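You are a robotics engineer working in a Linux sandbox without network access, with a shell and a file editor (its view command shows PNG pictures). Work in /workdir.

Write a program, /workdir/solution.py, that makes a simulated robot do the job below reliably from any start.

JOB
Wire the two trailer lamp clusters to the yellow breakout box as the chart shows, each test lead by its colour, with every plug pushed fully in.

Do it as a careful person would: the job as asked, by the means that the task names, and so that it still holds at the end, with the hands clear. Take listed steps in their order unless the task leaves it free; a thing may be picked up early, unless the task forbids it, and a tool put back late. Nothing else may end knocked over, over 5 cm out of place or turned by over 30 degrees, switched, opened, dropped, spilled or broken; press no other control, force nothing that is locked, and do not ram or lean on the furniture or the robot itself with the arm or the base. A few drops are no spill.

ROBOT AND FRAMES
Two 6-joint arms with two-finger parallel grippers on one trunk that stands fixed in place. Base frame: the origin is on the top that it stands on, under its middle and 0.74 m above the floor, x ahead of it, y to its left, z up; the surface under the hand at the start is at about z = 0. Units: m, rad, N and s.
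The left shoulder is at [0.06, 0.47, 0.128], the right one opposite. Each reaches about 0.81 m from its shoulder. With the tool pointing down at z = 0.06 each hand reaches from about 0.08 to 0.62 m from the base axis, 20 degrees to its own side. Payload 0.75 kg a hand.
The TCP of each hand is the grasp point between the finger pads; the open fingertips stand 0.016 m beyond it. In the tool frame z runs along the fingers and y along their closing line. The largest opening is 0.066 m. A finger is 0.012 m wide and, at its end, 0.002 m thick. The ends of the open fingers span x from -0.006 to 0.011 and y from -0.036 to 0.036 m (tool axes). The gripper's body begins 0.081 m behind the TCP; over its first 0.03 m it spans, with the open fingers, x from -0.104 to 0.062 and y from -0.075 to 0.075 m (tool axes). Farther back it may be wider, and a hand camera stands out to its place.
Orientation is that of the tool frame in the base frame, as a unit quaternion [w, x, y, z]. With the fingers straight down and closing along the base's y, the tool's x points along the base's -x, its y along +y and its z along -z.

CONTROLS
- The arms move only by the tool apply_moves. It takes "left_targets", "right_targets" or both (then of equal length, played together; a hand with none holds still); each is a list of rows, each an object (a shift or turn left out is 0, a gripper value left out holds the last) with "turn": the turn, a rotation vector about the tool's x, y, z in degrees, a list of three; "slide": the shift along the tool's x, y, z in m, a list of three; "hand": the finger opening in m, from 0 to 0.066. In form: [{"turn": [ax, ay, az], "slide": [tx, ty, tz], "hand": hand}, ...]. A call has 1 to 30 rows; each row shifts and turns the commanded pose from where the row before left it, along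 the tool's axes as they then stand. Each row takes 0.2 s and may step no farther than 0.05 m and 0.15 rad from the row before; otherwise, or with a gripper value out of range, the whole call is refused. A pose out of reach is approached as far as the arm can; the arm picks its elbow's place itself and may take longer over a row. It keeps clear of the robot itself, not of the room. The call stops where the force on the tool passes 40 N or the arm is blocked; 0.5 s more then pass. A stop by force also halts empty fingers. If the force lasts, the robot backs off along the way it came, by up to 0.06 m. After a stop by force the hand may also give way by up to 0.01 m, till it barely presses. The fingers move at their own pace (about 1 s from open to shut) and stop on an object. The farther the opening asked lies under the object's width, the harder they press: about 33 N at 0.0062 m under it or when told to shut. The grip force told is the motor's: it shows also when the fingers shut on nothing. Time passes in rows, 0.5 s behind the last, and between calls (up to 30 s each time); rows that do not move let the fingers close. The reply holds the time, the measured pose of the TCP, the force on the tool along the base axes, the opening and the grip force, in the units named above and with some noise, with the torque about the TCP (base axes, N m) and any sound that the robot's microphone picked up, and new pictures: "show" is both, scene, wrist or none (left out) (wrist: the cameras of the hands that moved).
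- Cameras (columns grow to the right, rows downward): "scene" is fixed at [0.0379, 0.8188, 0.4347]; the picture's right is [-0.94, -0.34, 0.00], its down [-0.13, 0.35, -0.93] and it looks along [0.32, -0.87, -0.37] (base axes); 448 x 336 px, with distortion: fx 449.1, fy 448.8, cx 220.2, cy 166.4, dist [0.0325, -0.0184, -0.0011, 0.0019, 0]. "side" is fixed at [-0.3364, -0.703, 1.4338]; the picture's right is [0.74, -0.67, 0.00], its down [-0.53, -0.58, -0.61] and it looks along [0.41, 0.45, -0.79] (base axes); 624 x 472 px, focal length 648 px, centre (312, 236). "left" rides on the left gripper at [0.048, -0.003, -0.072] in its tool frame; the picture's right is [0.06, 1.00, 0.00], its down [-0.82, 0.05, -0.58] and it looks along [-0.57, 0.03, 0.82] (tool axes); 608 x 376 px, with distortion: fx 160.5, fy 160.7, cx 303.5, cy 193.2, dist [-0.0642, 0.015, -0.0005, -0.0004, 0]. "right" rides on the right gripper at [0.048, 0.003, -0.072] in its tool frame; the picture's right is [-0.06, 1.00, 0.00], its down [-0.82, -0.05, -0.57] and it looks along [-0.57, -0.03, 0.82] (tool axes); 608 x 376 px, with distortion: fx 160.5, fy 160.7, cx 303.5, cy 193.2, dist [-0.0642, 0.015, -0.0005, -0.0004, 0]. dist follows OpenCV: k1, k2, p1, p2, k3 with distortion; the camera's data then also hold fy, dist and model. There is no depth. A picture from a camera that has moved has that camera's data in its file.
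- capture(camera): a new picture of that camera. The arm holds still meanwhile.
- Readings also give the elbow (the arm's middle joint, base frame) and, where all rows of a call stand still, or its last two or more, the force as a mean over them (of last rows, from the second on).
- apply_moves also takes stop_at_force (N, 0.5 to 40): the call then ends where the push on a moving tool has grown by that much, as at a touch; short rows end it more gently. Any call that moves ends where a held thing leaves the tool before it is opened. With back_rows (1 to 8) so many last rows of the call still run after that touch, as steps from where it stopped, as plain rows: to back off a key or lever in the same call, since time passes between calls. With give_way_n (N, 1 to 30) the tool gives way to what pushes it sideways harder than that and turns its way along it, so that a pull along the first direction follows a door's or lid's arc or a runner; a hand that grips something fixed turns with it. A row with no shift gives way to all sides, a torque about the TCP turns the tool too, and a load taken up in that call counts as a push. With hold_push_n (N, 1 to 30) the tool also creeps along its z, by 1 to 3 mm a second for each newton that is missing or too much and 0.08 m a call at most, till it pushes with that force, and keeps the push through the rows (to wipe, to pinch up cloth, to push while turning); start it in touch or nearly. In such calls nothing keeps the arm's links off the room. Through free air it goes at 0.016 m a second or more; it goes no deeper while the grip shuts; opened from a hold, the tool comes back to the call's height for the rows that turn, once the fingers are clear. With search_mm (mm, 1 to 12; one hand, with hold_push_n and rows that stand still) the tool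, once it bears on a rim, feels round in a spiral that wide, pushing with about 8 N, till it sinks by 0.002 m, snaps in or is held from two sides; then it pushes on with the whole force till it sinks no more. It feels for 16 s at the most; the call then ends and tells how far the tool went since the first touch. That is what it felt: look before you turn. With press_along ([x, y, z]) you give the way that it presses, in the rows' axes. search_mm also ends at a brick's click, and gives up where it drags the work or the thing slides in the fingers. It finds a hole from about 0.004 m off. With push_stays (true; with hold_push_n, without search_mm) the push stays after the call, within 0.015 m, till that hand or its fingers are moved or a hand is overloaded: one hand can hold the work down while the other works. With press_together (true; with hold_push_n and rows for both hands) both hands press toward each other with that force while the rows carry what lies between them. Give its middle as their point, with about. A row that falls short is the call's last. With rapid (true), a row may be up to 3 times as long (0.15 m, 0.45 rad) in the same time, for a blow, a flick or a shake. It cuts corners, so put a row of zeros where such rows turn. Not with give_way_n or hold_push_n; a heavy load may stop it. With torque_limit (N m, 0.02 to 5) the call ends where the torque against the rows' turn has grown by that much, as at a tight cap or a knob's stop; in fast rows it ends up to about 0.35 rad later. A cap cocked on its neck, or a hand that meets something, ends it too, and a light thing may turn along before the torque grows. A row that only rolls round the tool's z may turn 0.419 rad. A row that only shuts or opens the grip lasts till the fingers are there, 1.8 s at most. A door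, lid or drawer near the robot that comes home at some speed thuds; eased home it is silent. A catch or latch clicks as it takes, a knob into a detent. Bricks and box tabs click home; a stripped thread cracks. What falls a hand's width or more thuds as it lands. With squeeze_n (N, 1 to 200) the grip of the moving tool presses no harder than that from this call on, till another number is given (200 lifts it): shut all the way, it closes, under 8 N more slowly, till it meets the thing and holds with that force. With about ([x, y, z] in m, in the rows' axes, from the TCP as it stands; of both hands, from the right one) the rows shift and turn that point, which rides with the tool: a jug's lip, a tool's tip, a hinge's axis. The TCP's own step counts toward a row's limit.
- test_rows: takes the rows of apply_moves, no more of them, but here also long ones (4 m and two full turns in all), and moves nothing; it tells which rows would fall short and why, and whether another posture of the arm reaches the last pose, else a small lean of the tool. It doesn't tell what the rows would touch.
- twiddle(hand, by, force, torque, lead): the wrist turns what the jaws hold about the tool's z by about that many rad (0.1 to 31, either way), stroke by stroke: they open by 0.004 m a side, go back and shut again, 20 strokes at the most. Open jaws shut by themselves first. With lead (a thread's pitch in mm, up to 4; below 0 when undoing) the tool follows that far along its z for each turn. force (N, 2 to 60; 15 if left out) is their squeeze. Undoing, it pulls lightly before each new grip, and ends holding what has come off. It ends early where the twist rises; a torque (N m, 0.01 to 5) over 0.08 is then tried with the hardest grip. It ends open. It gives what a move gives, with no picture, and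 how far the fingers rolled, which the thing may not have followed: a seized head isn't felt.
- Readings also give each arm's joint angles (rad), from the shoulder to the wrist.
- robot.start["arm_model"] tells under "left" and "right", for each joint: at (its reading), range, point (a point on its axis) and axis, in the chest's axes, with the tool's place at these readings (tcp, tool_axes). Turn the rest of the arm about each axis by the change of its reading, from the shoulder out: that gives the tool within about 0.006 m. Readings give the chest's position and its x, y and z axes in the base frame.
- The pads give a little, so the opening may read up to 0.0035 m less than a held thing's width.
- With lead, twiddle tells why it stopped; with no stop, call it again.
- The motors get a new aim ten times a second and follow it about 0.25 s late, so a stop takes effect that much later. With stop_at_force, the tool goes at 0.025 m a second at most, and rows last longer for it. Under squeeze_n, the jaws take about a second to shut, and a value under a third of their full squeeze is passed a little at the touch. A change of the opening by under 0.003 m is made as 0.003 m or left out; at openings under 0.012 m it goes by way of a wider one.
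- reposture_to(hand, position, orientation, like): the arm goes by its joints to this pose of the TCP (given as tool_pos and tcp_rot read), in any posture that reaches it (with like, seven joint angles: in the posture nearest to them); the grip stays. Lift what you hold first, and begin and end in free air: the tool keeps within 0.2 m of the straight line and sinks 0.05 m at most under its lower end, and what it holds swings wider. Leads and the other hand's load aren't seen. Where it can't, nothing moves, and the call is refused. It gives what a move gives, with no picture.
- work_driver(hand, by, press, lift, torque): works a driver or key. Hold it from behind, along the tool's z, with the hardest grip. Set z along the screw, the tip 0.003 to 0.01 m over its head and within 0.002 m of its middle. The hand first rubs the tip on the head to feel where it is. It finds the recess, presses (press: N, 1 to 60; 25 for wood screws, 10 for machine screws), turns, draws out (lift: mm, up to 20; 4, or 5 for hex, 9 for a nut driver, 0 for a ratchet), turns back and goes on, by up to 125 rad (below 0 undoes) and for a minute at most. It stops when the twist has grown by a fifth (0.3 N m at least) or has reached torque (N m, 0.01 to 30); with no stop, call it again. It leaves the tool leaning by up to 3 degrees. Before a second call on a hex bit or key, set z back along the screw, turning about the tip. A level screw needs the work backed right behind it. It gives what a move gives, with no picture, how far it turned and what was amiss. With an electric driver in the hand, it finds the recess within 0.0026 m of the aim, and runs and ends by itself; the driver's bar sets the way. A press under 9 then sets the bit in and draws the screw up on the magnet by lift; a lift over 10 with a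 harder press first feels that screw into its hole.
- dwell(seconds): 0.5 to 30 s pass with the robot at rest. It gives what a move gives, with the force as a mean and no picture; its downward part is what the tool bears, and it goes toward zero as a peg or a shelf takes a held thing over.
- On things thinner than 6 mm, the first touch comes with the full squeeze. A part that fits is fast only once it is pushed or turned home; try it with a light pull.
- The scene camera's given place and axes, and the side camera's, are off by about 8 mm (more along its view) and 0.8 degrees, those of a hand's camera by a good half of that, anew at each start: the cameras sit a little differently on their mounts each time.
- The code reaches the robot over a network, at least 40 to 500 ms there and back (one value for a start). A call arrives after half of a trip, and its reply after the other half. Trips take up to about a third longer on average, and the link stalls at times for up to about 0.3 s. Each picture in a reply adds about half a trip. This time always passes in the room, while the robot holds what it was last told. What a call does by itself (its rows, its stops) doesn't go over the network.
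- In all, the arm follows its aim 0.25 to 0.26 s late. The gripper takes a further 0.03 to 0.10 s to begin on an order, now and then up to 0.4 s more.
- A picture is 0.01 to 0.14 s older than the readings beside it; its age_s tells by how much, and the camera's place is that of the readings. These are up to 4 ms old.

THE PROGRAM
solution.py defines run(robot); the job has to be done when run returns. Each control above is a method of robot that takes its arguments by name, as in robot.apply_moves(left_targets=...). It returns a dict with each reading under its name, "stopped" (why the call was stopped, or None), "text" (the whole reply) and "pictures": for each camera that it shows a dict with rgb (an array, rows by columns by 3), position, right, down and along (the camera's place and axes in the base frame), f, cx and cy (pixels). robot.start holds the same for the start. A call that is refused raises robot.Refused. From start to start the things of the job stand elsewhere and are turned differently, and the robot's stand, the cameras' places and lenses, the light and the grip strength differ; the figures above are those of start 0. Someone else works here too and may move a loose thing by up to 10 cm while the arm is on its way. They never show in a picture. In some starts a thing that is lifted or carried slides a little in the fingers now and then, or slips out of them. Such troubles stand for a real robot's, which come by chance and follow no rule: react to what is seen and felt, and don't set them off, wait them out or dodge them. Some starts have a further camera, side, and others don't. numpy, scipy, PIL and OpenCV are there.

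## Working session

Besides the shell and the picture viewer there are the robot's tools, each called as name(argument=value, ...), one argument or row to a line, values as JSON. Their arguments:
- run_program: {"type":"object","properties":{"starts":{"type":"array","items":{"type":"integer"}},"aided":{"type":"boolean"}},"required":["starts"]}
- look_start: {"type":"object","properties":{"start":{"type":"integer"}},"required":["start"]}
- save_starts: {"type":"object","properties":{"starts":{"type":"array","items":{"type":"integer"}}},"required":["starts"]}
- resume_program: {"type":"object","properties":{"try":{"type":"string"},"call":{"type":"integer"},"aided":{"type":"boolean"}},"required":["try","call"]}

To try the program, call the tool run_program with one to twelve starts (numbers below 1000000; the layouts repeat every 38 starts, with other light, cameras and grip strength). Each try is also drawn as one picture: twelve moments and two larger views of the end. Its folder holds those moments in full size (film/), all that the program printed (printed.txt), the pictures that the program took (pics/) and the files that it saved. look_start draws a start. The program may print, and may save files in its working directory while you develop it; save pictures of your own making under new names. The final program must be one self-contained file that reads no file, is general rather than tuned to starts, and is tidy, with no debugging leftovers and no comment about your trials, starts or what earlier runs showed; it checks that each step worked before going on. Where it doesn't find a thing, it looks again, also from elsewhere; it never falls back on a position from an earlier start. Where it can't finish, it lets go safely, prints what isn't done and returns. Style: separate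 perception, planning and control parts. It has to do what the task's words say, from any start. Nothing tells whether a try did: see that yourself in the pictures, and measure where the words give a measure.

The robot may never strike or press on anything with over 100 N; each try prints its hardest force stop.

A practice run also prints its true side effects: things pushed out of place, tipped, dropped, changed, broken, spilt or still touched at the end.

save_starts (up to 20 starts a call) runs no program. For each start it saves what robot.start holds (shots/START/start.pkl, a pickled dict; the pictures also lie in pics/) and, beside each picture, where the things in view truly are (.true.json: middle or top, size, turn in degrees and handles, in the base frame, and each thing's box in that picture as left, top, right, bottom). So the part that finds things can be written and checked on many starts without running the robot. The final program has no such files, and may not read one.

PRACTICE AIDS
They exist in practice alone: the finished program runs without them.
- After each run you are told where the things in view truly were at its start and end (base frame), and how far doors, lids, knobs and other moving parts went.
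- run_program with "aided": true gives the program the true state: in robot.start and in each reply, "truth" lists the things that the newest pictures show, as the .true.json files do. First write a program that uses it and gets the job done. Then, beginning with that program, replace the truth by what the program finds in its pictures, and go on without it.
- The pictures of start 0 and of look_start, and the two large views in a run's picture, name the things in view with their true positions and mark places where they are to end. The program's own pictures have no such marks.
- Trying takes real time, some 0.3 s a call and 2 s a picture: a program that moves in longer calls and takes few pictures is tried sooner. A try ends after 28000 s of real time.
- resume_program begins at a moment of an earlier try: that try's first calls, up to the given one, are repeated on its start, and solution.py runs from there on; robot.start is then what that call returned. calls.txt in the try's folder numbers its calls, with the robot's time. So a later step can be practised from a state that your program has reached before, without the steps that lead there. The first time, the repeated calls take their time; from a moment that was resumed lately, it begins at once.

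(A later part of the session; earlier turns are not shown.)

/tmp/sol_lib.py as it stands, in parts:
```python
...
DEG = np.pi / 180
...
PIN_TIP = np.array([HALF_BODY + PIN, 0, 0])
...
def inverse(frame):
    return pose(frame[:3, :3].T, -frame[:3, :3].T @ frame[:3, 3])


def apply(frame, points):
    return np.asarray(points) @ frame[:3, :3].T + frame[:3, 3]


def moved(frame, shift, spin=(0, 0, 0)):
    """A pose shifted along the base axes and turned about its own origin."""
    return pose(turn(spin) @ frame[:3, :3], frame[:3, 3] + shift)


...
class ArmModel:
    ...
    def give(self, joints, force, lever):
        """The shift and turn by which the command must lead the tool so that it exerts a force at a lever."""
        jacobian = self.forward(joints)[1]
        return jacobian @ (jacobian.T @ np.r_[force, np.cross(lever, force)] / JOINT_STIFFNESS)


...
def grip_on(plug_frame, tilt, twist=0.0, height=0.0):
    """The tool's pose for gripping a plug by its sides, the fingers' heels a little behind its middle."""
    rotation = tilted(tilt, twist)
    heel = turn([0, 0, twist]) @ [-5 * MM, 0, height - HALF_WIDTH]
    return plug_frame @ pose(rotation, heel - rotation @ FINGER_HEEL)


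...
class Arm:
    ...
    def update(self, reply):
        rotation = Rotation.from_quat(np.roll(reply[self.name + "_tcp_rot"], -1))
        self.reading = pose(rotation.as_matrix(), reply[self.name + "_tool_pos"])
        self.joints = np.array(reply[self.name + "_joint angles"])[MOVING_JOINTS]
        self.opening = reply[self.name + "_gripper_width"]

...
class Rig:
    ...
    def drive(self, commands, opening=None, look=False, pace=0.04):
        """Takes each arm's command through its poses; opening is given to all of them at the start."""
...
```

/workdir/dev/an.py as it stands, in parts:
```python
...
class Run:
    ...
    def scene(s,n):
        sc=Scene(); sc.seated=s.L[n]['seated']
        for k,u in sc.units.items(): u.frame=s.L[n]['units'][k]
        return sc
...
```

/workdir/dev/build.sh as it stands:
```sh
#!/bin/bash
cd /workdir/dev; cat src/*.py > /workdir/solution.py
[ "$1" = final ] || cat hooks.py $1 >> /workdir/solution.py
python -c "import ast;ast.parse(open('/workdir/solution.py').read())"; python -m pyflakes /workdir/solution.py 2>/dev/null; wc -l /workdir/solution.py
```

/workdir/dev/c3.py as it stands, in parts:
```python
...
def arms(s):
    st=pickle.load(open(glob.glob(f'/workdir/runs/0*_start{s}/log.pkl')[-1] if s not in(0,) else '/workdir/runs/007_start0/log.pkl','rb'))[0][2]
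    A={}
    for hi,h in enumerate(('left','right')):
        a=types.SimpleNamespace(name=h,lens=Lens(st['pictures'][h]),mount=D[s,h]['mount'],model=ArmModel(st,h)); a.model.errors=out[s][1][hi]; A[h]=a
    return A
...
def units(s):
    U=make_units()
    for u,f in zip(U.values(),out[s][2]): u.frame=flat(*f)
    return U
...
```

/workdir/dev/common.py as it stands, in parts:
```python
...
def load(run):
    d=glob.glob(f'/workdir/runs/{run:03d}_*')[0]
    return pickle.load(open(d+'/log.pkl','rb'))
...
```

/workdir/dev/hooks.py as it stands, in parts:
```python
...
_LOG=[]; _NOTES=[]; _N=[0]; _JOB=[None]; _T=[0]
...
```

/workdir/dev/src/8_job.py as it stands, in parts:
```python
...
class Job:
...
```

```bash
cd /workdir/dev; cat >> hooks.py <<'E'
def restore(robot,name,n):
    L,N=_pk.load(open(f'/workdir/runs/{name}/log2.pkl','rb')); e=[x for x in L if x.get('n')==n][0]; now=robot.start; robot.start=L[0]['reply']
    job=Job(robot); _N[0]=n; robot.start=L[0]['reply']
    for a in job.arms: a.update(now); a.mount,a.model.errors=e['cal'][a.name]; a.command=e['cmd'][a.name]
    for k,u in job.scene.units.items(): u.frame=e['units'][k]
    job.scene.seated=set(e['seated']); return job
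def truth(*names): return [(t['name'][:3],np.round(np.array(t['centre'])*1e3).tolist(),t['yaw'],t['tilt']) for t in _LOG[-1]['reply'].get('truth',[]) if t['name'].split()[0] in names and t['name'].endswith('plug') and t['centre'][2]>0.02]
E
cat > x1.py <<'E'
def _run(robot):
    np.set_printoptions(precision=1,suppress=True,linewidth=200)
    job=restore(robot,'015_start2',92); rig=job.rig; arm=job.arms[0]; fr=job.scene.units['left'].frame; d=fr[:3,0]
    tip=apply(inverse(grip_on(np.eye(4),30*DEG)),PIN_TIP); T0=arm.tool; C0=arm.command; p0=apply(T0,tip); lever=p0-T0[:3,3]
    def cmd(F,extra=np.zeros(3),spin=np.zeros(3)):
        g=arm.model.give(arm.joints,F,lever); adv=(apply(arm.tool,tip)-p0)@d
        return moved(C0,d*adv+g[:3]+extra,g[3:]+spin)
    def go(name,cs,look=False):
        rig.drive({arm:cs},look=look); print(name,(apply(arm.tool,tip)-p0)*1e3,np.array(_LOG[-1]['reply']['left_force']),rig.heard,truth('yellow','black') if look else '')
    for F in (4,8,11,13,15): go(F,[cmd(d*F)])
    y,z=fr[:3,1],fr[:3,2]
    for F,a in ((15,3),(15,5),(15,7),(17,5),(17,7),(19,5)):
        go(('wiggle',F,a),[cmd(d*F+a*(np.cos(t)*y+np.sin(t)*z)) for t in np.arange(0,4*np.pi,np.pi/3)]+[cmd(d*F)],True)
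        if rig.heard: break
E
./build.sh x1.py
```

```text
1323 /workdir/solution.py
```

resume_program(
  try="015_start2",
  call=92,
  aided=true,
)

```text
start 2: the program ran to its end; ended at 166 s after 11 calls; force stops 0; side effects: yellow test lead a is still touched; picture: runs/016_start2/film.png
truly, at the start (base frame, m): yellow test lead middle [0.221, 0.095, 0.003]; yellow plug middle [0.339, 0.119, 0.007], turned -88.0 degrees; yellow plug middle [0.341, 0.07, 0.007], turned -90.0 degrees; blue test lead middle [0.262, -0.089, 0.003]; blue plug middle [0.38, -0.063, 0.007], turned -89.0 degrees; blue plug middle [0.381, -0.113, 0.007], turned -89.0 degrees; black test lead middle [0.281, 0.248, 0.003]; black plug middle [0.36, 0.34, 0.007], turned -52.0 degrees; black plug middle [0.39, 0.3, 0.007], turned -52.0 degrees; brown test lead middle [0.215, 0.144, 0.003]; brown plug middle [0.31, 0.221, 0.007], turned -61.0 degrees; brown plug middle [0.329, 0.181, 0.007], turned -65.0 degrees; red test lead middle [0.217, -0.172, 0.003]; red plug middle [0.337, -0.158, 0.007], turned -95.0 degrees; red plug middle [0.333, -0.208, 0.007], turned -95.0 degrees; green test lead middle [0.253, -0.01, 0.003]
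truly, at the end (base frame, m): yellow test lead middle [0.319, 0.242, 0.013]; yellow plug middle [0.469, 0.324, 0.037], turned -92.0 degrees; yellow plug middle [0.341, 0.077, 0.007], turned -147.0 degrees; blue test lead middle [0.262, -0.089, 0.003]; blue plug middle [0.38, -0.063, 0.007], turned -89.0 degrees; blue plug middle [0.381, -0.113, 0.007], turned -89.0 degrees; black test lead middle [0.338, 0.224, 0.02]; black plug middle [0.469, 0.279, 0.036], turned -96.0 degrees; black plug middle [0.431, 0.14, 0.036], turned -90.0 degrees; brown test lead middle [0.241, 0.241, 0.005]; brown plug middle [0.35, 0.264, 0.007], turned 107.0 degrees; brown plug middle [0.351, 0.205, 0.007], turned 60.0 degrees; red test lead middle [0.217, -0.172, 0.003]; red plug middle [0.337, -0.158, 0.007], turned -95.0 degrees; red plug middle [0.333, -0.208, 0.007], turned -95.0 degrees; green test lead middle [0.253, -0.01, 0.003]
4 [ 1.3  0.4 -0. ] [-9.6  4.3  0.8]  
8 [ 3.1  0.3 -0. ] [-7.5  0.4 -0.3]  
11 [ 4.8  0.7 -0.1] [-15.3   4.3  -1.7]  
13 [ 6.5  0.8 -0. ] [-16.4   3.7  -1.6]  
15 [ 7.9  1.  -0.3] [-22.5   5.4  -2.2]  
('wiggle', 15, 3) [ 8.7  1.4 -0.4] [-26.4   6.2   0. ]  [('yel', [449.0, 312.0, 37.0], -87.0, 88), ('bla', [455.0, 267.0, 36.0], -88.0, 90), ('bla', [431.0, 140.0, 36.0], -90.0, 90)]
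('wiggle', 15, 5) [12.5  4.1 -0.1] [-17.2   3.9  -2.2]  [('yel', [452.0, 315.0, 37.0], -87.0, 88), ('bla', [457.0, 270.0, 36.0], -90.0, 90), ('bla', [431.0, 140.0, 36.0], -90.0, 90)]
('wiggle', 15, 7) [15.7  6.5 -0.5] [-21.1   7.2  -1. ]  [('yel', [455.0, 317.0, 37.0], -88.0, 89), ('bla', [458.0, 273.0, 36.0], -91.0, 90), ('bla', [431.0, 140.0, 36.0], -90.0, 90)]
('wiggle', 17, 5) [19.7  9.2 -0.7] [-21.5   8.2   1.6]  [('yel', [459.0, 320.0, 37.0], -90.0, 89), ('bla', [461.0, 275.0, 36.0], -93.0, 90), ('bla', [431.0, 140.0, 36.0], -90.0, 90)]
('wiggle', 17, 7) [24.3 11.4 -0.6] [-21.9   9.7   1.6]  [('yel', [463.0, 322.0, 37.0], -91.0, 89), ('bla', [464.0, 277.0, 36.0], -94.0, 90), ('bla', [431.0, 140.0, 36.0], -90.0, 90)]
('wiggle', 19, 5) [30.8 12.9 -0.4] [-12.1   3.6   1. ]  [('yel', [469.0, 324.0, 37.0], -92.0, 89), ('bla', [469.0, 279.0, 36.0], -96.0, 90), ('bla', [431.0, 140.0, 36.0], -90.0, 90)]
seated 2 steps 0 pushes 0 mishaps 0 calls 103 t 165.9 cpu 0
```

```bash
cd /workdir; ls; ls dev dev/src; wc -l dev/src/*.py; cat dev/build.sh; cat dev/src/1_base.py dev/src/2_camera.py
```

```text
dev
pics
runs
shots
solution.py
start0
view
dev:
D.pkl
D3.pkl
S.pkl
a1.py
an.py
base.py
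build.sh
c1.py
c2.py
c3.py
c4.py
c5.py
cam.py
common.py
ctl.py
e1.py
e10.py
e11.py
e2.py
e2h.py
e3.py
e4.py
e5.py
e6.py
e7.py
e8.py
e9.py
faces.py
fing.pkl
fing0.py
fing1.pkl
fing1.py
fing2.py
fit0.pkl
fit0.py
fit1.py
fit2.py
hooks.py
k.py
kin.py
lag.py
lib.py
mk.py
p0.py
p1.py
src
stiff.py
t1.py
t2.py
t3.py
v1.py
v2.py
v3.py
x1.py

dev/src:
1_base.py
2_camera.py
3_units.py
4_plugs.py
5_arm.py
6_plan.py
7_control.py
8_job.py
   90 dev/src/1_base.py
  135 dev/src/2_camera.py
  221 dev/src/3_units.py
  185 dev/src/4_plugs.py
   87 dev/src/5_arm.py
  190 dev/src/6_plan.py
  120 dev/src/7_control.py
  238 dev/src/8_job.py
 1266 total
#!/bin/bash
cd /workdir/dev; cat src/*.py > /workdir/solution.py
[ "$1" = final ] || cat hooks.py $1 >> /workdir/solution.py
python -c "import ast;ast.parse(open('/workdir/solution.py').read())"; python -m pyflakes /workdir/solution.py 2>/dev/null; wc -l /workdir/solution.py
"""Wire two trailer lamp clusters to the yellow breakout box with six coloured test leads.

Parts: the job and its things, perception, planning, control, and the work itself.
Lengths are in metres unless multiplied by MM; poses are 4 x 4 matrices.
"""
from dataclasses import dataclass

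import cv2
import numpy as np
from scipy.optimize import least_squares
from scipy.spatial.transform import Rotation

MM = 1e-3
DEG = np.pi / 180

# ======================================================================================
# The job and its things
# ======================================================================================

# The wiring chart: each lead joins a socket of the box to a socket of a lamp cluster.
CHART = {
    "yellow": (("box", "L"), ("left", "TURN")),
    "blue": (("box", "54G"), ("left", "FOG")),
    "black": (("box", "58L"), ("left", "TAIL")),
    "brown": (("box", "58R"), ("right", "TAIL")),
    "red": (("box", "54"), ("right", "STOP")),
    "green": (("box", "R"), ("right", "TURN")),
}
COLOUR_OF = {socket: colour for colour, sockets in CHART.items() for socket in sockets}

# A plug's frame lies in the middle of its body, with x toward the pin and z up.
HALF_BODY = 13 * MM
HALF_WIDTH = 6.5 * MM
PIN = 14 * MM
PIN_TIP = np.array([HALF_BODY + PIN, 0, 0])

# A unit's frame lies on the bench under the middle of its face, with x into the face and z up.
SOCKET_HEIGHT = 36 * MM

# Outline of one finger as the hand's camera sees it (tool frame, y from the pad outward).
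FINGER = np.array([[-27.6, 7.7, -60], [0.2, 0, 16], [9.9, 0, 16], [9.9, 2.1, 16], [21.1, 26.2, -40]]) * MM
FINGER_HEEL = FINGER[2]
WIDE_OPEN = 66 * MM


def turn(vector):
    return cv2.Rodrigues(np.asarray(vector, float))[0]


def pose(rotation=np.eye(3), place=(0, 0, 0)):
    result = np.eye(4)
    result[:3, :3], result[:3, 3] = rotation, place
    return result


def flat(x, y, yaw=0.0, z=0.0):
    """The pose of a level thing."""
    return pose(turn([0, 0, yaw]), [x, y, z])


def inverse(frame):
    return pose(frame[:3, :3].T, -frame[:3, :3].T @ frame[:3, 3])


def apply(frame, points):
    return np.asarray(points) @ frame[:3, :3].T + frame[:3, 3]


def moved(frame, shift, spin=(0, 0, 0)):
    """A pose shifted along the base axes and turned about its own origin."""
    return pose(turn(spin) @ frame[:3, :3], frame[:3, 3] + shift)


def heading(frame):
    return np.arctan2(frame[1, 0], frame[0, 0])


def wrap(angle):
    return (angle + np.pi) % (2 * np.pi) - np.pi


def tilted(tilt, yaw=0.0):
    """The tool's orientation with the fingers leaning forward from straight down."""
    return turn([0, 0, yaw]) @ turn([0, -tilt, 0]) @ np.diag([-1.0, 1.0, -1.0])


def corners(low, high):
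    return np.stack(np.meshgrid(*zip(low, high)), -1).reshape(-1, 3)


# ======================================================================================
# Perception: cameras
# ======================================================================================


def sample(image, pixels, mode=cv2.INTER_LINEAR):
    pixels = np.asarray(pixels, np.float32)
    return cv2.remap(image, pixels[..., 0], pixels[..., 1], mode)


def fill_hull(image, pixels, value):
    hull = cv2.convexHull(np.clip(pixels, -5000, 5000).astype(np.float32))
    cv2.fillConvexPoly(image, np.round(hull * 16).astype(np.int32), value, shift=4)


class Lens:
    def __init__(self, picture):
        self.focal = np.array([picture["f"], picture.get("fy", picture["f"])])
        self.centre = np.array([picture["cx"], picture["cy"]])
        self.distortion = np.array(picture.get("dist", np.zeros(5)), float)
        self.shape = picture["rgb"].shape[:2]

    def project(self, points):
        """Pixels of points given in the camera's frame."""
        depth = np.maximum(points[..., 2], MM)
        x, y = points[..., 0] / depth, points[..., 1] / depth
        k1, k2, p1, p2, k3 = self.distortion
        r2 = np.minimum(x * x + y * y, 9)
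        gain = 1 + r2 * (k1 + r2 * (k2 + r2 * k3))
        bent = [x * gain + 2 * p1 * x * y + p2 * (r2 + 2 * x * x), y * gain + p1 * (r2 + 2 * y * y) + 2 * p2 * x * y]
        return np.stack(bent, -1) * self.focal + self.centre


def finger_points(mount, side, opening):
    """One finger's outline in the camera's frame."""
    return apply(inverse(mount), (FINGER + [0, opening / 2, 0]) * [1, side, 1])


def finger_edges(lens, mount, opening):
    """Pixels along the edges of both fingers, with the outward normal at each."""
    pixels, normals = [], []
    for side in (1, -1):
        outline = finger_points(mount, side, opening)
        for a, b, span in ((0, 1, (0.05, 0.93, 16)), (1, 2, (0.3, 0.7, 4)), (3, 4, (0.08, 0.75, 14))):
            edge = outline[b] - outline[a]
            points = outline[a] + np.linspace(*span)[:, None] * edge
            along = lens.project(points + 0.01 * edge) - lens.project(points)
            pixels.append(lens.project(points))
            normals.append(side * along[:, ::-1] * [1, -1] / np.linalg.norm(along, axis=1)[:, None])
    return np.vstack(pixels), np.vstack(normals)


def fit_mount(lens, nominal, shots):
    """The camera's true pose on the hand, from pictures (opening, rgb) of the fingers over the bare bench.

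    Also returns the share of the fingers' outline that agrees with it."""
    shots = [(opening, rgb.max(2).astype(np.float32)) for opening, rgb in shots]

    def mount(x):
        return nominal @ pose(turn(x[3:]), x[:3])

    def contrast(x):
        pixels, normals = finger_edges(lens, mount(x), shots[0][0])
        outside, inside = sample(shots[0][1], np.stack([pixels + 3 * normals, pixels - 3 * normals]))
        return np.mean(outside - inside)

    def seen_edges(opening, grey, x, reach):
        pixels, normals = finger_edges(lens, mount(x), opening)
        steps = np.arange(-reach, reach + 0.01, 0.25)
        profile = sample(grey, pixels[:, None] + normals[:, None] * steps[:, None])
        dark, light = np.median(profile[:, :4], 1)[:, None], np.median(profile[:, -4:], 1)[:, None]
        lit = np.clip((profile - dark) / (light - dark + 1e-3), 0, 1).sum(1) * 0.25
        return opening, pixels + normals * (reach + 0.125 - lit)[:, None], (light - dark)[:, 0] > 60

    def misfit(x, edges):
        parts = [x / 0.01]
        for opening, seen, clear in edges:
            pixels, normals = finger_edges(lens, mount(x), opening)
            parts.append(((seen - pixels) * normals).sum(1)[clear] / 0.3)
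        return np.concatenate(parts)

    grid = np.mgrid[-12:13:2, -12:13:2, -25:26:5].reshape(3, -1).T * MM
    x = max(np.c_[grid, 0 * grid], key=contrast)
    for reach in (7, 5, 3.5):
        edges = [seen_edges(opening, grey, x, reach) for opening, grey in shots]
        fit = least_squares(misfit, x, x_scale=0.01, loss="cauchy", args=(edges,))
        x = fit.x
    return mount(x), np.sum(abs(fit.fun[6:]) < 2) / sum(len(seen) for _, seen, _ in edges)


def clear_of_fingers(lens, mount, opening):
    """A mask of the pixels that the gripper does not hide."""
    mask = np.ones(lens.shape, np.uint8)
    for side in (1, -1):
        root, toe, heel, rim, back = finger_points(mount, side, opening)
        inner = lens.project(np.vstack([np.linspace(root, toe, 8), heel]))
        outer = lens.project(np.linspace(rim, rim + 0.85 * (back - rim), 8))
        knee = outer[-1]
        out, up = np.sign(knee[0] - inner[-1, 0]), np.sign(inner[0, 1] - inner[-1, 1])
        far_side, far_top = lens.centre + [400 * out, 300 * up]
        beyond = [knee + [30 * out, -8 * up], [far_side, knee[1] - 20 * up], [far_side, far_top], [inner[0, 0], far_top]]
        cv2.fillPoly(mask, [np.round(np.vstack([inner, outer, beyond]) * 16).astype(np.int32)], 0, shift=4)
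    return cv2.erode(mask, np.ones((3, 3)))


class View:
    """A picture of a hand's camera, with the state of the arm that took it."""

    def __init__(self, arm, rgb):
        self.arm, self.lens, self.rgb = arm, arm.lens, rgb
        self.image = rgb.astype(np.float32)
        self.reading, self.opening = arm.reading, arm.opening
        self.sensitivity = arm.model.sensitivity(arm.joints, arm.reading)
        self.clear = clear_of_fingers(arm.lens, arm.mount, arm.opening)

    @property
    def tool(self):
        return self.arm.model.corrected(self.reading, self.sensitivity)

    @property
    def camera(self):
        return self.tool @ self.arm.mount

    def project(self, points):
        return self.lens.project(apply(inverse(self.camera), points))

    def hide(self, mask, frame, low, high):
        """Clears the part of a mask that a box, given in its own frame, covers."""
        points = np.stack(np.meshgrid(*np.linspace(low, high, 5).T), -1).reshape(-1, 3)
        points = apply(inverse(self.camera) @ frame, points)
        points = points[points[:, 2] > 0.3 * np.linalg.norm(points, axis=1)]
        if len(points) > 2:
            fill_hull(mask, self.lens.project(points), 0)
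```

```bash
cd /workdir; cat dev/src/3_units.py dev/src/4_plugs.py
```

```text
# ======================================================================================
# Perception: the box and the lamp clusters
# ======================================================================================

# Width and height of the print on the labels, in mm.
PRINT_SIZE = {"TURN": (27, 7.3), "STOP": (27, 7.5), "TAIL": (26, 9), "FOG": (26, 9), "58L": (22, 9), "L": (6.5, 9),
              "54G": (24, 9), "54": (15, 9), "R": (7.5, 9), "58R": (24, 9), "LEFT LAMPS": (82, 10), "RIGHT LAMPS": (90, 10)}


def on_face(u, z):
    """The point of a unit's frame that lies u mm right of the face's middle and z mm over the bench."""
    u, z = np.broadcast_arrays(u, z)
    return np.stack([0 * u, -u, z], -1) * MM


class Drawing:
    """A picture of a unit's face, drawn in mm."""

    SCALE = 4

    def __init__(self):
        self.image = np.full((150 * self.SCALE, 250 * self.SCALE, 3), (150, 120, 85), np.float32)

    def pixel(self, u, z):
        return np.stack([np.asarray(u) + 125, 140 - np.asarray(z)], -1) * self.SCALE - 0.5

    def area(self, u, z, width, height):
        left, top = np.round(self.pixel(u - width / 2, z + height / 2) + 0.5).astype(int)
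        return self.image[top:top + round(height * self.SCALE), left:left + round(width * self.SCALE)]

    def disc(self, u, z, diameter, colour):
        centre = tuple(np.round(self.pixel(u, z) * 16).astype(int))
        cv2.circle(self.image, centre, int(diameter * self.SCALE * 8), colour, -1, shift=4)

    def text(self, words, u, z, colour):
        ink = np.zeros((120, 70 * len(words)), np.uint8)
        cv2.putText(ink, words, (10, 90), cv2.FONT_HERSHEY_SIMPLEX, 3, 255, 13)
        x, y, width, height = cv2.boundingRect(ink)
        area = self.area(u, z, *PRINT_SIZE[words])
        ink = cv2.resize(ink[y:y + height, x:x + width], area.shape[1::-1], interpolation=cv2.INTER_AREA)
        area += (np.array(colour) - area) * ink[..., None] / 255

    def template(self, us, zs, blur):
        """The drawing at these columns and rows, blurred by so many mm across and up."""
        pixels = self.pixel(*np.meshgrid(us, zs))
        low = np.maximum(pixels.min((0, 1)).astype(int) - 30, 0)
        high = pixels.max((0, 1)).astype(int) + 30
        part = self.image[low[1]:high[1], low[0]:high[0]]
        return sample(cv2.GaussianBlur(part, (0, 0), blur[0] * self.SCALE, sigmaY=blur[1] * self.SCALE), pixels - low)


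class Unit:
    """The breakout box or a lamp cluster: how its face looks, and where it was last seen."""

    def __init__(self, name, labels, caption=None):
        self.name, self.frame = name, None
        self.width, height, pitch, label_width = (145, 126, 46, 32) if caption else (212, 72, 34, 30)
        self.low = np.array([-8 if caption else 0, -self.width / 2, 0]) * MM
        self.high = np.array([100, self.width / 2, height]) * MM
        self.drawing = Drawing()
        self.drawing.area(0, height / 2 + 3, self.width, height - 6)[:] = (25, 22, 20) if caption else (190, 145, 20)
        self.sockets, self.marks = {}, {}
        for index, label in enumerate(labels):
            u = (index - (len(labels) - 1) / 2) * pitch
            self.sockets[label] = on_face(u, SOCKET_HEIGHT / MM)
            self.drawing.area(u, 54, label_width, 13 if caption else 12.5)[:] = (215, 200, 185)
            self.drawing.text(label, u, 54, (25, 22, 20))
            for diameter, colour in ((15, (165, 130, 90)), (9, (45, 38, 30)), (4.4, (10, 10, 10))):
                self.drawing.disc(u, SOCKET_HEIGHT / MM, diameter, colour)
            self.marks["label", label] = (u, 54, 38 if caption else 33, 18)
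            self.marks["ring", label] = (u, SOCKET_HEIGHT / MM, 20, 19)
        if caption:
            self.drawing.text(caption, 0, 14, (190, 180, 170))
            self.marks["caption", "start"], self.marks["caption", "end"] = (-24, 14, 44, 14), (24, 14, 44, 14)

    def seat(self, label):
        """The pose of a plug that is fully home in a socket."""
        return self.frame @ pose(place=self.sockets[label] - [HALF_BODY, 0, 0])


def make_units():
    units = (Unit("left", ("TURN", "TAIL", "FOG"), "LEFT LAMPS"), Unit("box", ("58L", "L", "54G", "54", "R", "58R")),
             Unit("right", ("STOP", "TAIL", "TURN"), "RIGHT LAMPS"))
    return {unit.name: unit for unit in units}


def correlate(image, valid, template, least_share):
    """Normalised correlation over the valid pixels only, and the valid share, at each offset."""

    def slide(a, b):
        return cv2.matchTemplate(np.ascontiguousarray(a), np.ascontiguousarray(b), cv2.TM_CCORR)

    valid, ones = valid.astype(np.float32), np.ones(template.shape[:2], np.float32)
    count = np.maximum(slide(valid, ones), 1)
    cross = image_spread = template_spread = 0
    for channel in range(3):
        a = (image[..., channel] - image[..., channel].mean()) * valid
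        b = template[..., channel] - template[..., channel].mean()
        sum_a, sum_b = slide(a, ones), slide(valid, b)
        cross = cross + slide(a, b) - sum_a * sum_b / count
        image_spread = image_spread + slide(a * a, ones) - sum_a * sum_a / count
        template_spread = template_spread + slide(valid, b * b) - sum_b * sum_b / count
    score = cross / np.sqrt(np.maximum(image_spread, count) * np.maximum(template_spread, count))
    share = count / ones.size
    return np.where(share >= least_share, score, -1), share


def summit(score):
    """Column, row and height of a score map's highest point, or None if that lies on its border."""
    row, column = np.unravel_index(score.argmax(), score.shape)
    around = score[max(row - 1, 0):row + 2, max(column - 1, 0):column + 2]
    if around.shape != (3, 3) or around.min() <= -1:
        return None
    across, down = (0.5 * (a - c) / min(a - 2 * b + c, -1e-9) for a, b, c in (around[1], around[:, 1]))
    return column + across, row + down, around[1, 1]


def search_face(view, unit, rolls=(0,), yaws=(-12, 0, 12), rise=10):
    """Looks for a unit's face anywhere ahead. Returns the match's score and the unit's pose in the camera's frame.

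    Rolls (degrees) and rise (mm) allow for a camera whose own pose is not well known."""
    step, camera = 2.0, view.camera
    us, zs = np.arange(-unit.width / 2 - 4, unit.width / 2 + 4.1, step), np.arange(68, 4, -step)
    template = unit.drawing.template(us, zs, (1.5, 1.5))
    wall = on_face(*np.meshgrid(np.arange(-330, 330, step), np.arange(68 + rise, 4 - rise, -step)))
    best = (-1, None)
    for roll in rolls:
        from_base = inverse(moved(camera, np.zeros(3), [roll * DEG, 0, 0]))
        for yaw in yaws:
            for distance in np.arange(0.08, 0.42, 0.0125):
                plane = from_base @ flat(camera[0, 3] + distance, camera[1, 3], yaw * DEG)
                pixels = view.lens.project(apply(plane, wall))
                score, share = correlate(sample(view.image, pixels), sample(view.clear, pixels) > 0, template, 0.6)
                score = score * share ** 0.3
                spot = np.unravel_index(score.argmax(), score.shape)
                if score[spot] > best[0]:
                    best = (score[spot], plane @ pose(place=wall[spot] - on_face(us[0], zs[0])))
    return best


@dataclass
class Sighting:
    """A label, ring or caption of a unit, found in a view."""

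    view: View
    unit: Unit
    mark: tuple
    point: np.ndarray
    pixel: np.ndarray


def sight_marks(view, unit, in_camera, reach, covered=(), least=0.72):
    """Finds a unit's marks within reach (mm) of where its pose in the camera's frame puts them."""
    found = []
    for mark, (u, z, width, height) in unit.marks.items():
        points = apply(in_camera, on_face(np.array([u, u + 1, u]), np.array([z, z, z + 1])))
        pixels = view.lens.project(points)
        inside = np.all((pixels[0] > 5) & (pixels[0] < np.array(view.lens.shape[::-1]) - 5))
        if points[0, 2] < 0.04 or not inside or (mark[0] == "ring" and (unit.name, mark[1]) in covered):
            continue
        pixel_size = np.linalg.norm(np.linalg.pinv((pixels[1:] - pixels[0]).T), axis=1)
        if pixel_size.max() > (2.2 if mark[0] == "ring" else 3.2):
            continue
        step = max(0.4, 0.5 * pixel_size.min())
        margin = int(reach / step) + 1

        def grid(extra):
            across, up = int(width / 2 / step) + extra, int(height / 2 / step) + extra
            return u + step * np.arange(-across, across + 1), z - step * np.arange(-up, up + 1)

        window = view.lens.project(apply(in_camera, on_face(*np.meshgrid(*grid(margin)))))
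        template = unit.drawing.template(*grid(0), 0.9 * pixel_size)
        peak = summit(correlate(sample(view.image, window), sample(view.clear, window) > 0, template, 0.7)[0])
        if peak and peak[2] > least:
            seen = on_face(u + (peak[0] - margin) * step, z - (peak[1] - margin) * step)
            found.append(Sighting(view, unit, mark, on_face(u, z), view.lens.project(apply(in_camera, seen))))
    return found


def calibrate(sightings):
    """Fits the errors of the arms' readings and the places of the units to all sightings together."""
    views = list({id(s.view): s.view for s in sightings}.values())
    models = list({id(v.arm): v.arm.model for v in views}.values())
    units = list({s.unit.name: s.unit for s in sightings}.values())
    groups = [(view, unit, [s for s in sightings if s.view is view and s.unit is unit]) for view in views for unit in units]
    groups = [(view, unit, np.array([s.point for s in seen]), np.array([s.pixel for s in seen]))
              for view, unit, seen in groups if seen]
    count = len(models) * len(ERROR_SPREAD)
    places = np.ravel([(*unit.frame[:2, 3], heading(unit.frame)) for unit in units])

    def misfit(x):
        for model, errors in zip(models, x[:count].reshape(len(models), -1)):
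            model.errors = errors * ERROR_SPREAD
        for unit, place in zip(units, x[count:].reshape(-1, 3)):
            unit.frame = flat(*place)
        parts = [(view.project(apply(unit.frame, points)) - pixels).ravel() / 0.4 for view, unit, points, pixels in groups]
        return np.concatenate(parts + [x[:count], (x[count:] - places) / 0.3])

    start = np.concatenate([model.errors / ERROR_SPREAD for model in models] + [places])
    misfit(least_squares(misfit, start, loss="soft_l1", x_scale="jac", max_nfev=30).x)


def fit_unit(sightings, frame, spread):
    """A unit's pose as one camera sees it: the given one, shifted and turned within spread (x, y, z, yaw).

    Also returns the sightings that agree with it."""
    view = sightings[0].view
    points, pixels = np.array([s.point for s in sightings]), np.array([s.pixel for s in sightings])

    def placed(x):
        x = x * spread
        return moved(frame, x[:3], [0, 0, x[3]])

    def misfit(x):
        return np.r_[(view.project(apply(placed(x), points)) - pixels).ravel() / 0.4, x]

    fit = least_squares(misfit, least_squares(misfit, np.zeros(4), loss="soft_l1").x, loss="cauchy", f_scale=2)
    errors = np.linalg.norm(fit.fun[:-4].reshape(-1, 2), axis=1)
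    return placed(fit.x), [s for s, error in zip(sightings, errors) if error < 4]


# ======================================================================================
# Perception: the leads
# ======================================================================================

# Each colour from brightly lit to shaded, as log(R/G), log(B/G) and log(G) relative to the bench's own colour.
PALETTE = {
    "bench": [(-0.13, 0.1, 0.25), (0, 0, 0), (0.06, -0.07, -0.45), (0.12, -0.05, -1.2)],
    "black": [(-0.12, 0.2, -0.55), (-0.13, 0.25, -1.4), (0.1, 0.15, -1.9), (0.15, 0.1, -2.8)],
    "blue": [(-0.32, 0.45, -0.6), (-0.5, 0.55, -0.05), (-0.75, 0.85, -0.3), (-0.72, 1.05, -1.3), (-0.5, 0.95, -1.9), (-0.3, 0.7, -2.3)],
    "green": [(-0.45, -0.25, -0.25), (-0.7, -0.15, 0.2), (-1.2, -0.5, -0.1), (-1.15, -0.8, -0.8), (-0.6, -0.5, -1.9)],
    "yellow": [(-0.15, -0.4, 0.35), (-0.1, -0.9, 0.25), (0.1, -1.5, -0.05), (0.22, -1.65, -0.7), (0.25, -1.2, -1.4)],
    "brown": [(0.2, -0.07, -0.3), (0.42, -0.33, -0.65), (0.6, -0.62, -1.2), (0.72, -0.65, -1.9), (0.7, -0.3, -2.3)],
    "red": [(0.55, 0.18, -0.4), (1.0, 0.15, -0.95), (1.5, -0.2, -1.7), (1.8, 0, -2.4)],
}
CODE = {name: index + 1 for index, name in enumerate(PALETTE)}
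UNSEEN, BENCH = 0, CODE["bench"]

# The part of the bench on which leads are looked for.
WORK_LOW, WORK_HIGH = np.array([0.06, -0.34]), np.array([0.54, 0.52])


def nearest_colours(relative):
    """The code of the palette's nearest colour for each pixel of a picture divided by the bench's colour."""
    weights = np.float32([10, 10, 3.3])
    shades = [(CODE[name], shade) for name, line in PALETTE.items()
              for a, b in zip(line, line[1:]) for shade in np.linspace(a, b, 5)]
    codes, shades = np.uint8([code for code, _ in shades]), np.float32([shade for _, shade in shades]) * weights
    red, green, blue = np.moveaxis(np.log(relative), -1, 0)
    features = np.stack([red - green, blue - green, green], -1) * weights
    offsets = (shades * shades).sum(1) / 2
    return np.array([codes[np.argmax(row @ shades.T - offsets, 1)] for row in features])


def colour_codes(image, visible, bench_colour):
    """Colour codes of a picture, judged against the bench next to each pixel so that sheen and shadows cancel."""
    image, bench_colour = cv2.GaussianBlur(image, (0, 0), 0.5) + 8, np.float32(bench_colour) + 8
    bare = (nearest_colours(image / bench_colour) == BENCH) * visible
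    bare = cv2.erode(bare, np.ones((3, 3))).astype(np.float32)
    weight = cv2.GaussianBlur(bare, (0, 0), 9)[..., None] + 0.02
    relative = image * weight / (cv2.GaussianBlur(image * bare[..., None], (0, 0), 9) + 0.02 * bench_colour)
    codes = nearest_colours(relative)
    codes[(codes == BENCH) & (relative[..., 1] < 0.5)] = CODE["black"]
    # Rims of coloured things blur into hues of their own, and the shade beside them is dark.
    for rim, causes in (("black", ("blue", "green", "yellow", "red", "brown")), ("yellow", ("green",)), ("brown", ("yellow", "red"))):
        cause = cv2.dilate(np.isin(codes, [CODE[name] for name in causes]).astype(np.uint8), np.ones((3, 3)))
        codes[(codes == CODE[rim]) & (cause > 0)] = BENCH
    return codes


@dataclass
class Plug:
    colour: str
    frame: np.ndarray
    score: float

    @property
    def place(self):
        return self.frame[:2, 3]


def plug_parts():
    """Points whose convex hulls are a plug's body, its strain relief and the first bit of its cord."""
    angles = np.arange(8) * np.pi / 4

    def ring(x, radius):
        return np.c_[np.full(8, x), radius * np.cos(angles), radius * np.sin(angles)]

    half = np.array([HALF_BODY, HALF_WIDTH, HALF_WIDTH])
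    body = np.vstack([corners(-size, size) for size in half - (1 - np.eye(3)) * MM])
    return body, np.vstack([ring(-13, 3.3), ring(-25, 2.3)]) * MM, np.vstack([ring(-25, 1.6), ring(-34, 1.6)]) * MM


PLUG_PARTS = plug_parts()


class BenchView:
    """What a view shows of the bench and the leads on it, as colour codes."""

    def __init__(self, view, obstacles):
        self.view, self.eye = view, view.camera[:3, 3]
        visible = view.clear.copy()
        for box in obstacles:
            view.hide(visible, *box)
        points = self.grid(WORK_LOW, WORK_HIGH, MM)
        self.pixels = view.project(points)
        self.sharp = np.linalg.norm(points - self.eye, axis=-1) < min(0.4, 3.2 * self.eye[2])
        self.sharp &= sample(visible, self.pixels, cv2.INTER_NEAREST) > 0
        bare = sample(view.image, self.pixels[::4, ::4])[self.sharp[::4, ::4]]
        self.bench_colour = np.median(bare if len(bare) else view.image.reshape(-1, 3), 0)
        self.all_codes = colour_codes(view.image, visible, self.bench_colour)
        self.codes = self.all_codes * visible
        self.plan = sample(self.codes, self.pixels, cv2.INTER_NEAREST) * self.sharp

    @staticmethod
    def grid(low, high, step):
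        """Points at the height of a lying plug's axis; rows run along y and columns along x."""
        x, y = np.meshgrid(*(a + step * np.arange(round((b - a) / step) + 1) for a, b in zip(low, high)))
        return np.stack([x, y, np.full_like(x, HALF_WIDTH)], -1)

    def codes_at(self, points):
        pixels = self.view.project(points)
        return sample(self.codes, pixels.reshape(-1, pixels.shape[-2], 2), cv2.INTER_NEAREST).reshape(pixels.shape[:-1])

    def outline_template(self, frame, step, radius):
        """+1 where the camera sees a plug that lies so, -1 in a band round it; drawn in the plan's plane."""
        size = 2 * round(radius / step) + 1
        shape = np.zeros((size, size), np.uint8)
        for part in PLUG_PARTS:
            rays = apply(frame, part) - self.eye
            spots = self.eye[:2] + rays[:, :2] * (HALF_WIDTH - self.eye[2]) / rays[:, 2:]
            fill_hull(shape, (spots - frame[:2, 3]) / step + size // 2, 1)
        band = cv2.dilate(shape, cv2.getStructuringElement(cv2.MORPH_ELLIPSE, (2 * round(3 * MM / step) + 1,) * 2))
        template = 2 * shape.astype(np.float32) - band
        return template / np.abs(template).sum()

    def match(self, colour, place, headings, step, reach):
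        """The plug that best explains the picture within reach of a place, at one of these headings."""
        radius, reach = 44 * MM, round(reach / step) * step
        codes = self.codes_at(self.grid(place - radius - reach, place + radius + reach, step))
        evidence = np.select([codes == CODE[colour], codes == BENCH, codes == UNSEEN], [1, -1, 0], -0.6).astype(np.float32)
        best = None
        for angle in headings:
            template = self.outline_template(flat(*place, angle, HALF_WIDTH), step, radius)
            _, score, _, spot = cv2.minMaxLoc(cv2.matchTemplate(evidence, template, cv2.TM_CCORR))
            if best is None or score > best.score:
                best = Plug(colour, flat(*(place - reach + step * np.array(spot)), wrap(angle), HALF_WIDTH), score)
        return best

    def refine(self, plug):
        for spread, step, reach in ((12 * DEG, MM, 5 * MM), (3 * DEG, 0.5 * MM, 2 * MM)):
            plug = self.match(plug.colour, plug.place, heading(plug.frame) + np.linspace(-spread, spread, 7), step, reach)
        return plug

    def plugs(self, colour, near=None, least=0.5):
        """The plugs of a colour that lie on the bench (within 0.06 m of near, if given), best match first."""
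        solid = cv2.GaussianBlur((self.plan == CODE[colour]).astype(np.float32), (0, 0), 5)
        found = []
        for _ in range(12):
            _, density, _, spot = cv2.minMaxLoc(solid)
            if density < 0.5:
                break
            cv2.circle(solid, spot, 16, 0, -1)
            place = WORK_LOW + np.array(spot) * MM
            if near is not None and np.linalg.norm(place - near) > 0.06:
                continue
            plug = self.match(colour, place, np.arange(0, 360, 15) * DEG, MM, 12 * MM)
            if plug.score > least - 0.15:
                found.append(self.refine(plug))
        return distinct([plug for plug in found if plug.score > least])


def distinct(plugs):
    """The best of each group of plugs that stand for the same one, best first."""
    kept = []
    for plug in sorted(plugs, key=lambda p: -p.score):
        gaps = [abs(apply(inverse(other.frame), plug.frame[:3, 3])[:2]) for other in kept if other.colour == plug.colour]
        if not any(np.all(gap < [28 * MM, 11 * MM]) for gap in gaps):
            kept.append(plug)
    return kept


def front_edge_shift(view, codes, colour, held):
    """How far the front top edge of a held plug is seen above where its assumed pose in the tool puts it.

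    The pin's tip lies nearly on the same ray. Returns the shift as a vector in the tool's frame, or None."""
    edge = apply(held, [HALF_BODY - 0.5 * MM, 0, HALF_WIDTH - 0.5 * MM])
    ray = (edge - view.arm.mount[:3, 3]) * [1, 0, 1]
    up = np.cross(ray, held[:3, 1]) / np.linalg.norm(ray)
    steps = np.arange(-9, 9.01, 0.1) * MM
    points = edge + steps[:, None] * up + np.linspace(-2.5, 2.5, 5)[:, None, None] * MM * held[:3, 1]
    pixels = view.lens.project(apply(inverse(view.arm.mount), points))
    own = (sample(codes, pixels, cv2.INTER_NEAREST) == CODE[colour]).mean(0)
    below, above = np.convolve(own, np.ones(25) / 25)[:len(own)], np.convolve(own, np.ones(25) / 25)[24:]
    index = 25 + np.argmax((below - above)[25:-25])
    if below[index] - above[index] < 0.5:
        return None
    profile = sample(view.image, pixels).mean(0)
    for _ in range(2):
        window = profile[max(index - 22, 0):index + 23]
        inside, outside = window[:6].mean(0), window[-6:].mean(0)
        share = np.clip((window - outside) @ (inside - outside) / (np.sum((inside - outside) ** 2) + 1), 0, 1)
        index = min(max(index - 22, 0) + round(share.sum() - 0.5), len(steps) - 1)
    return steps[index] * up
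```

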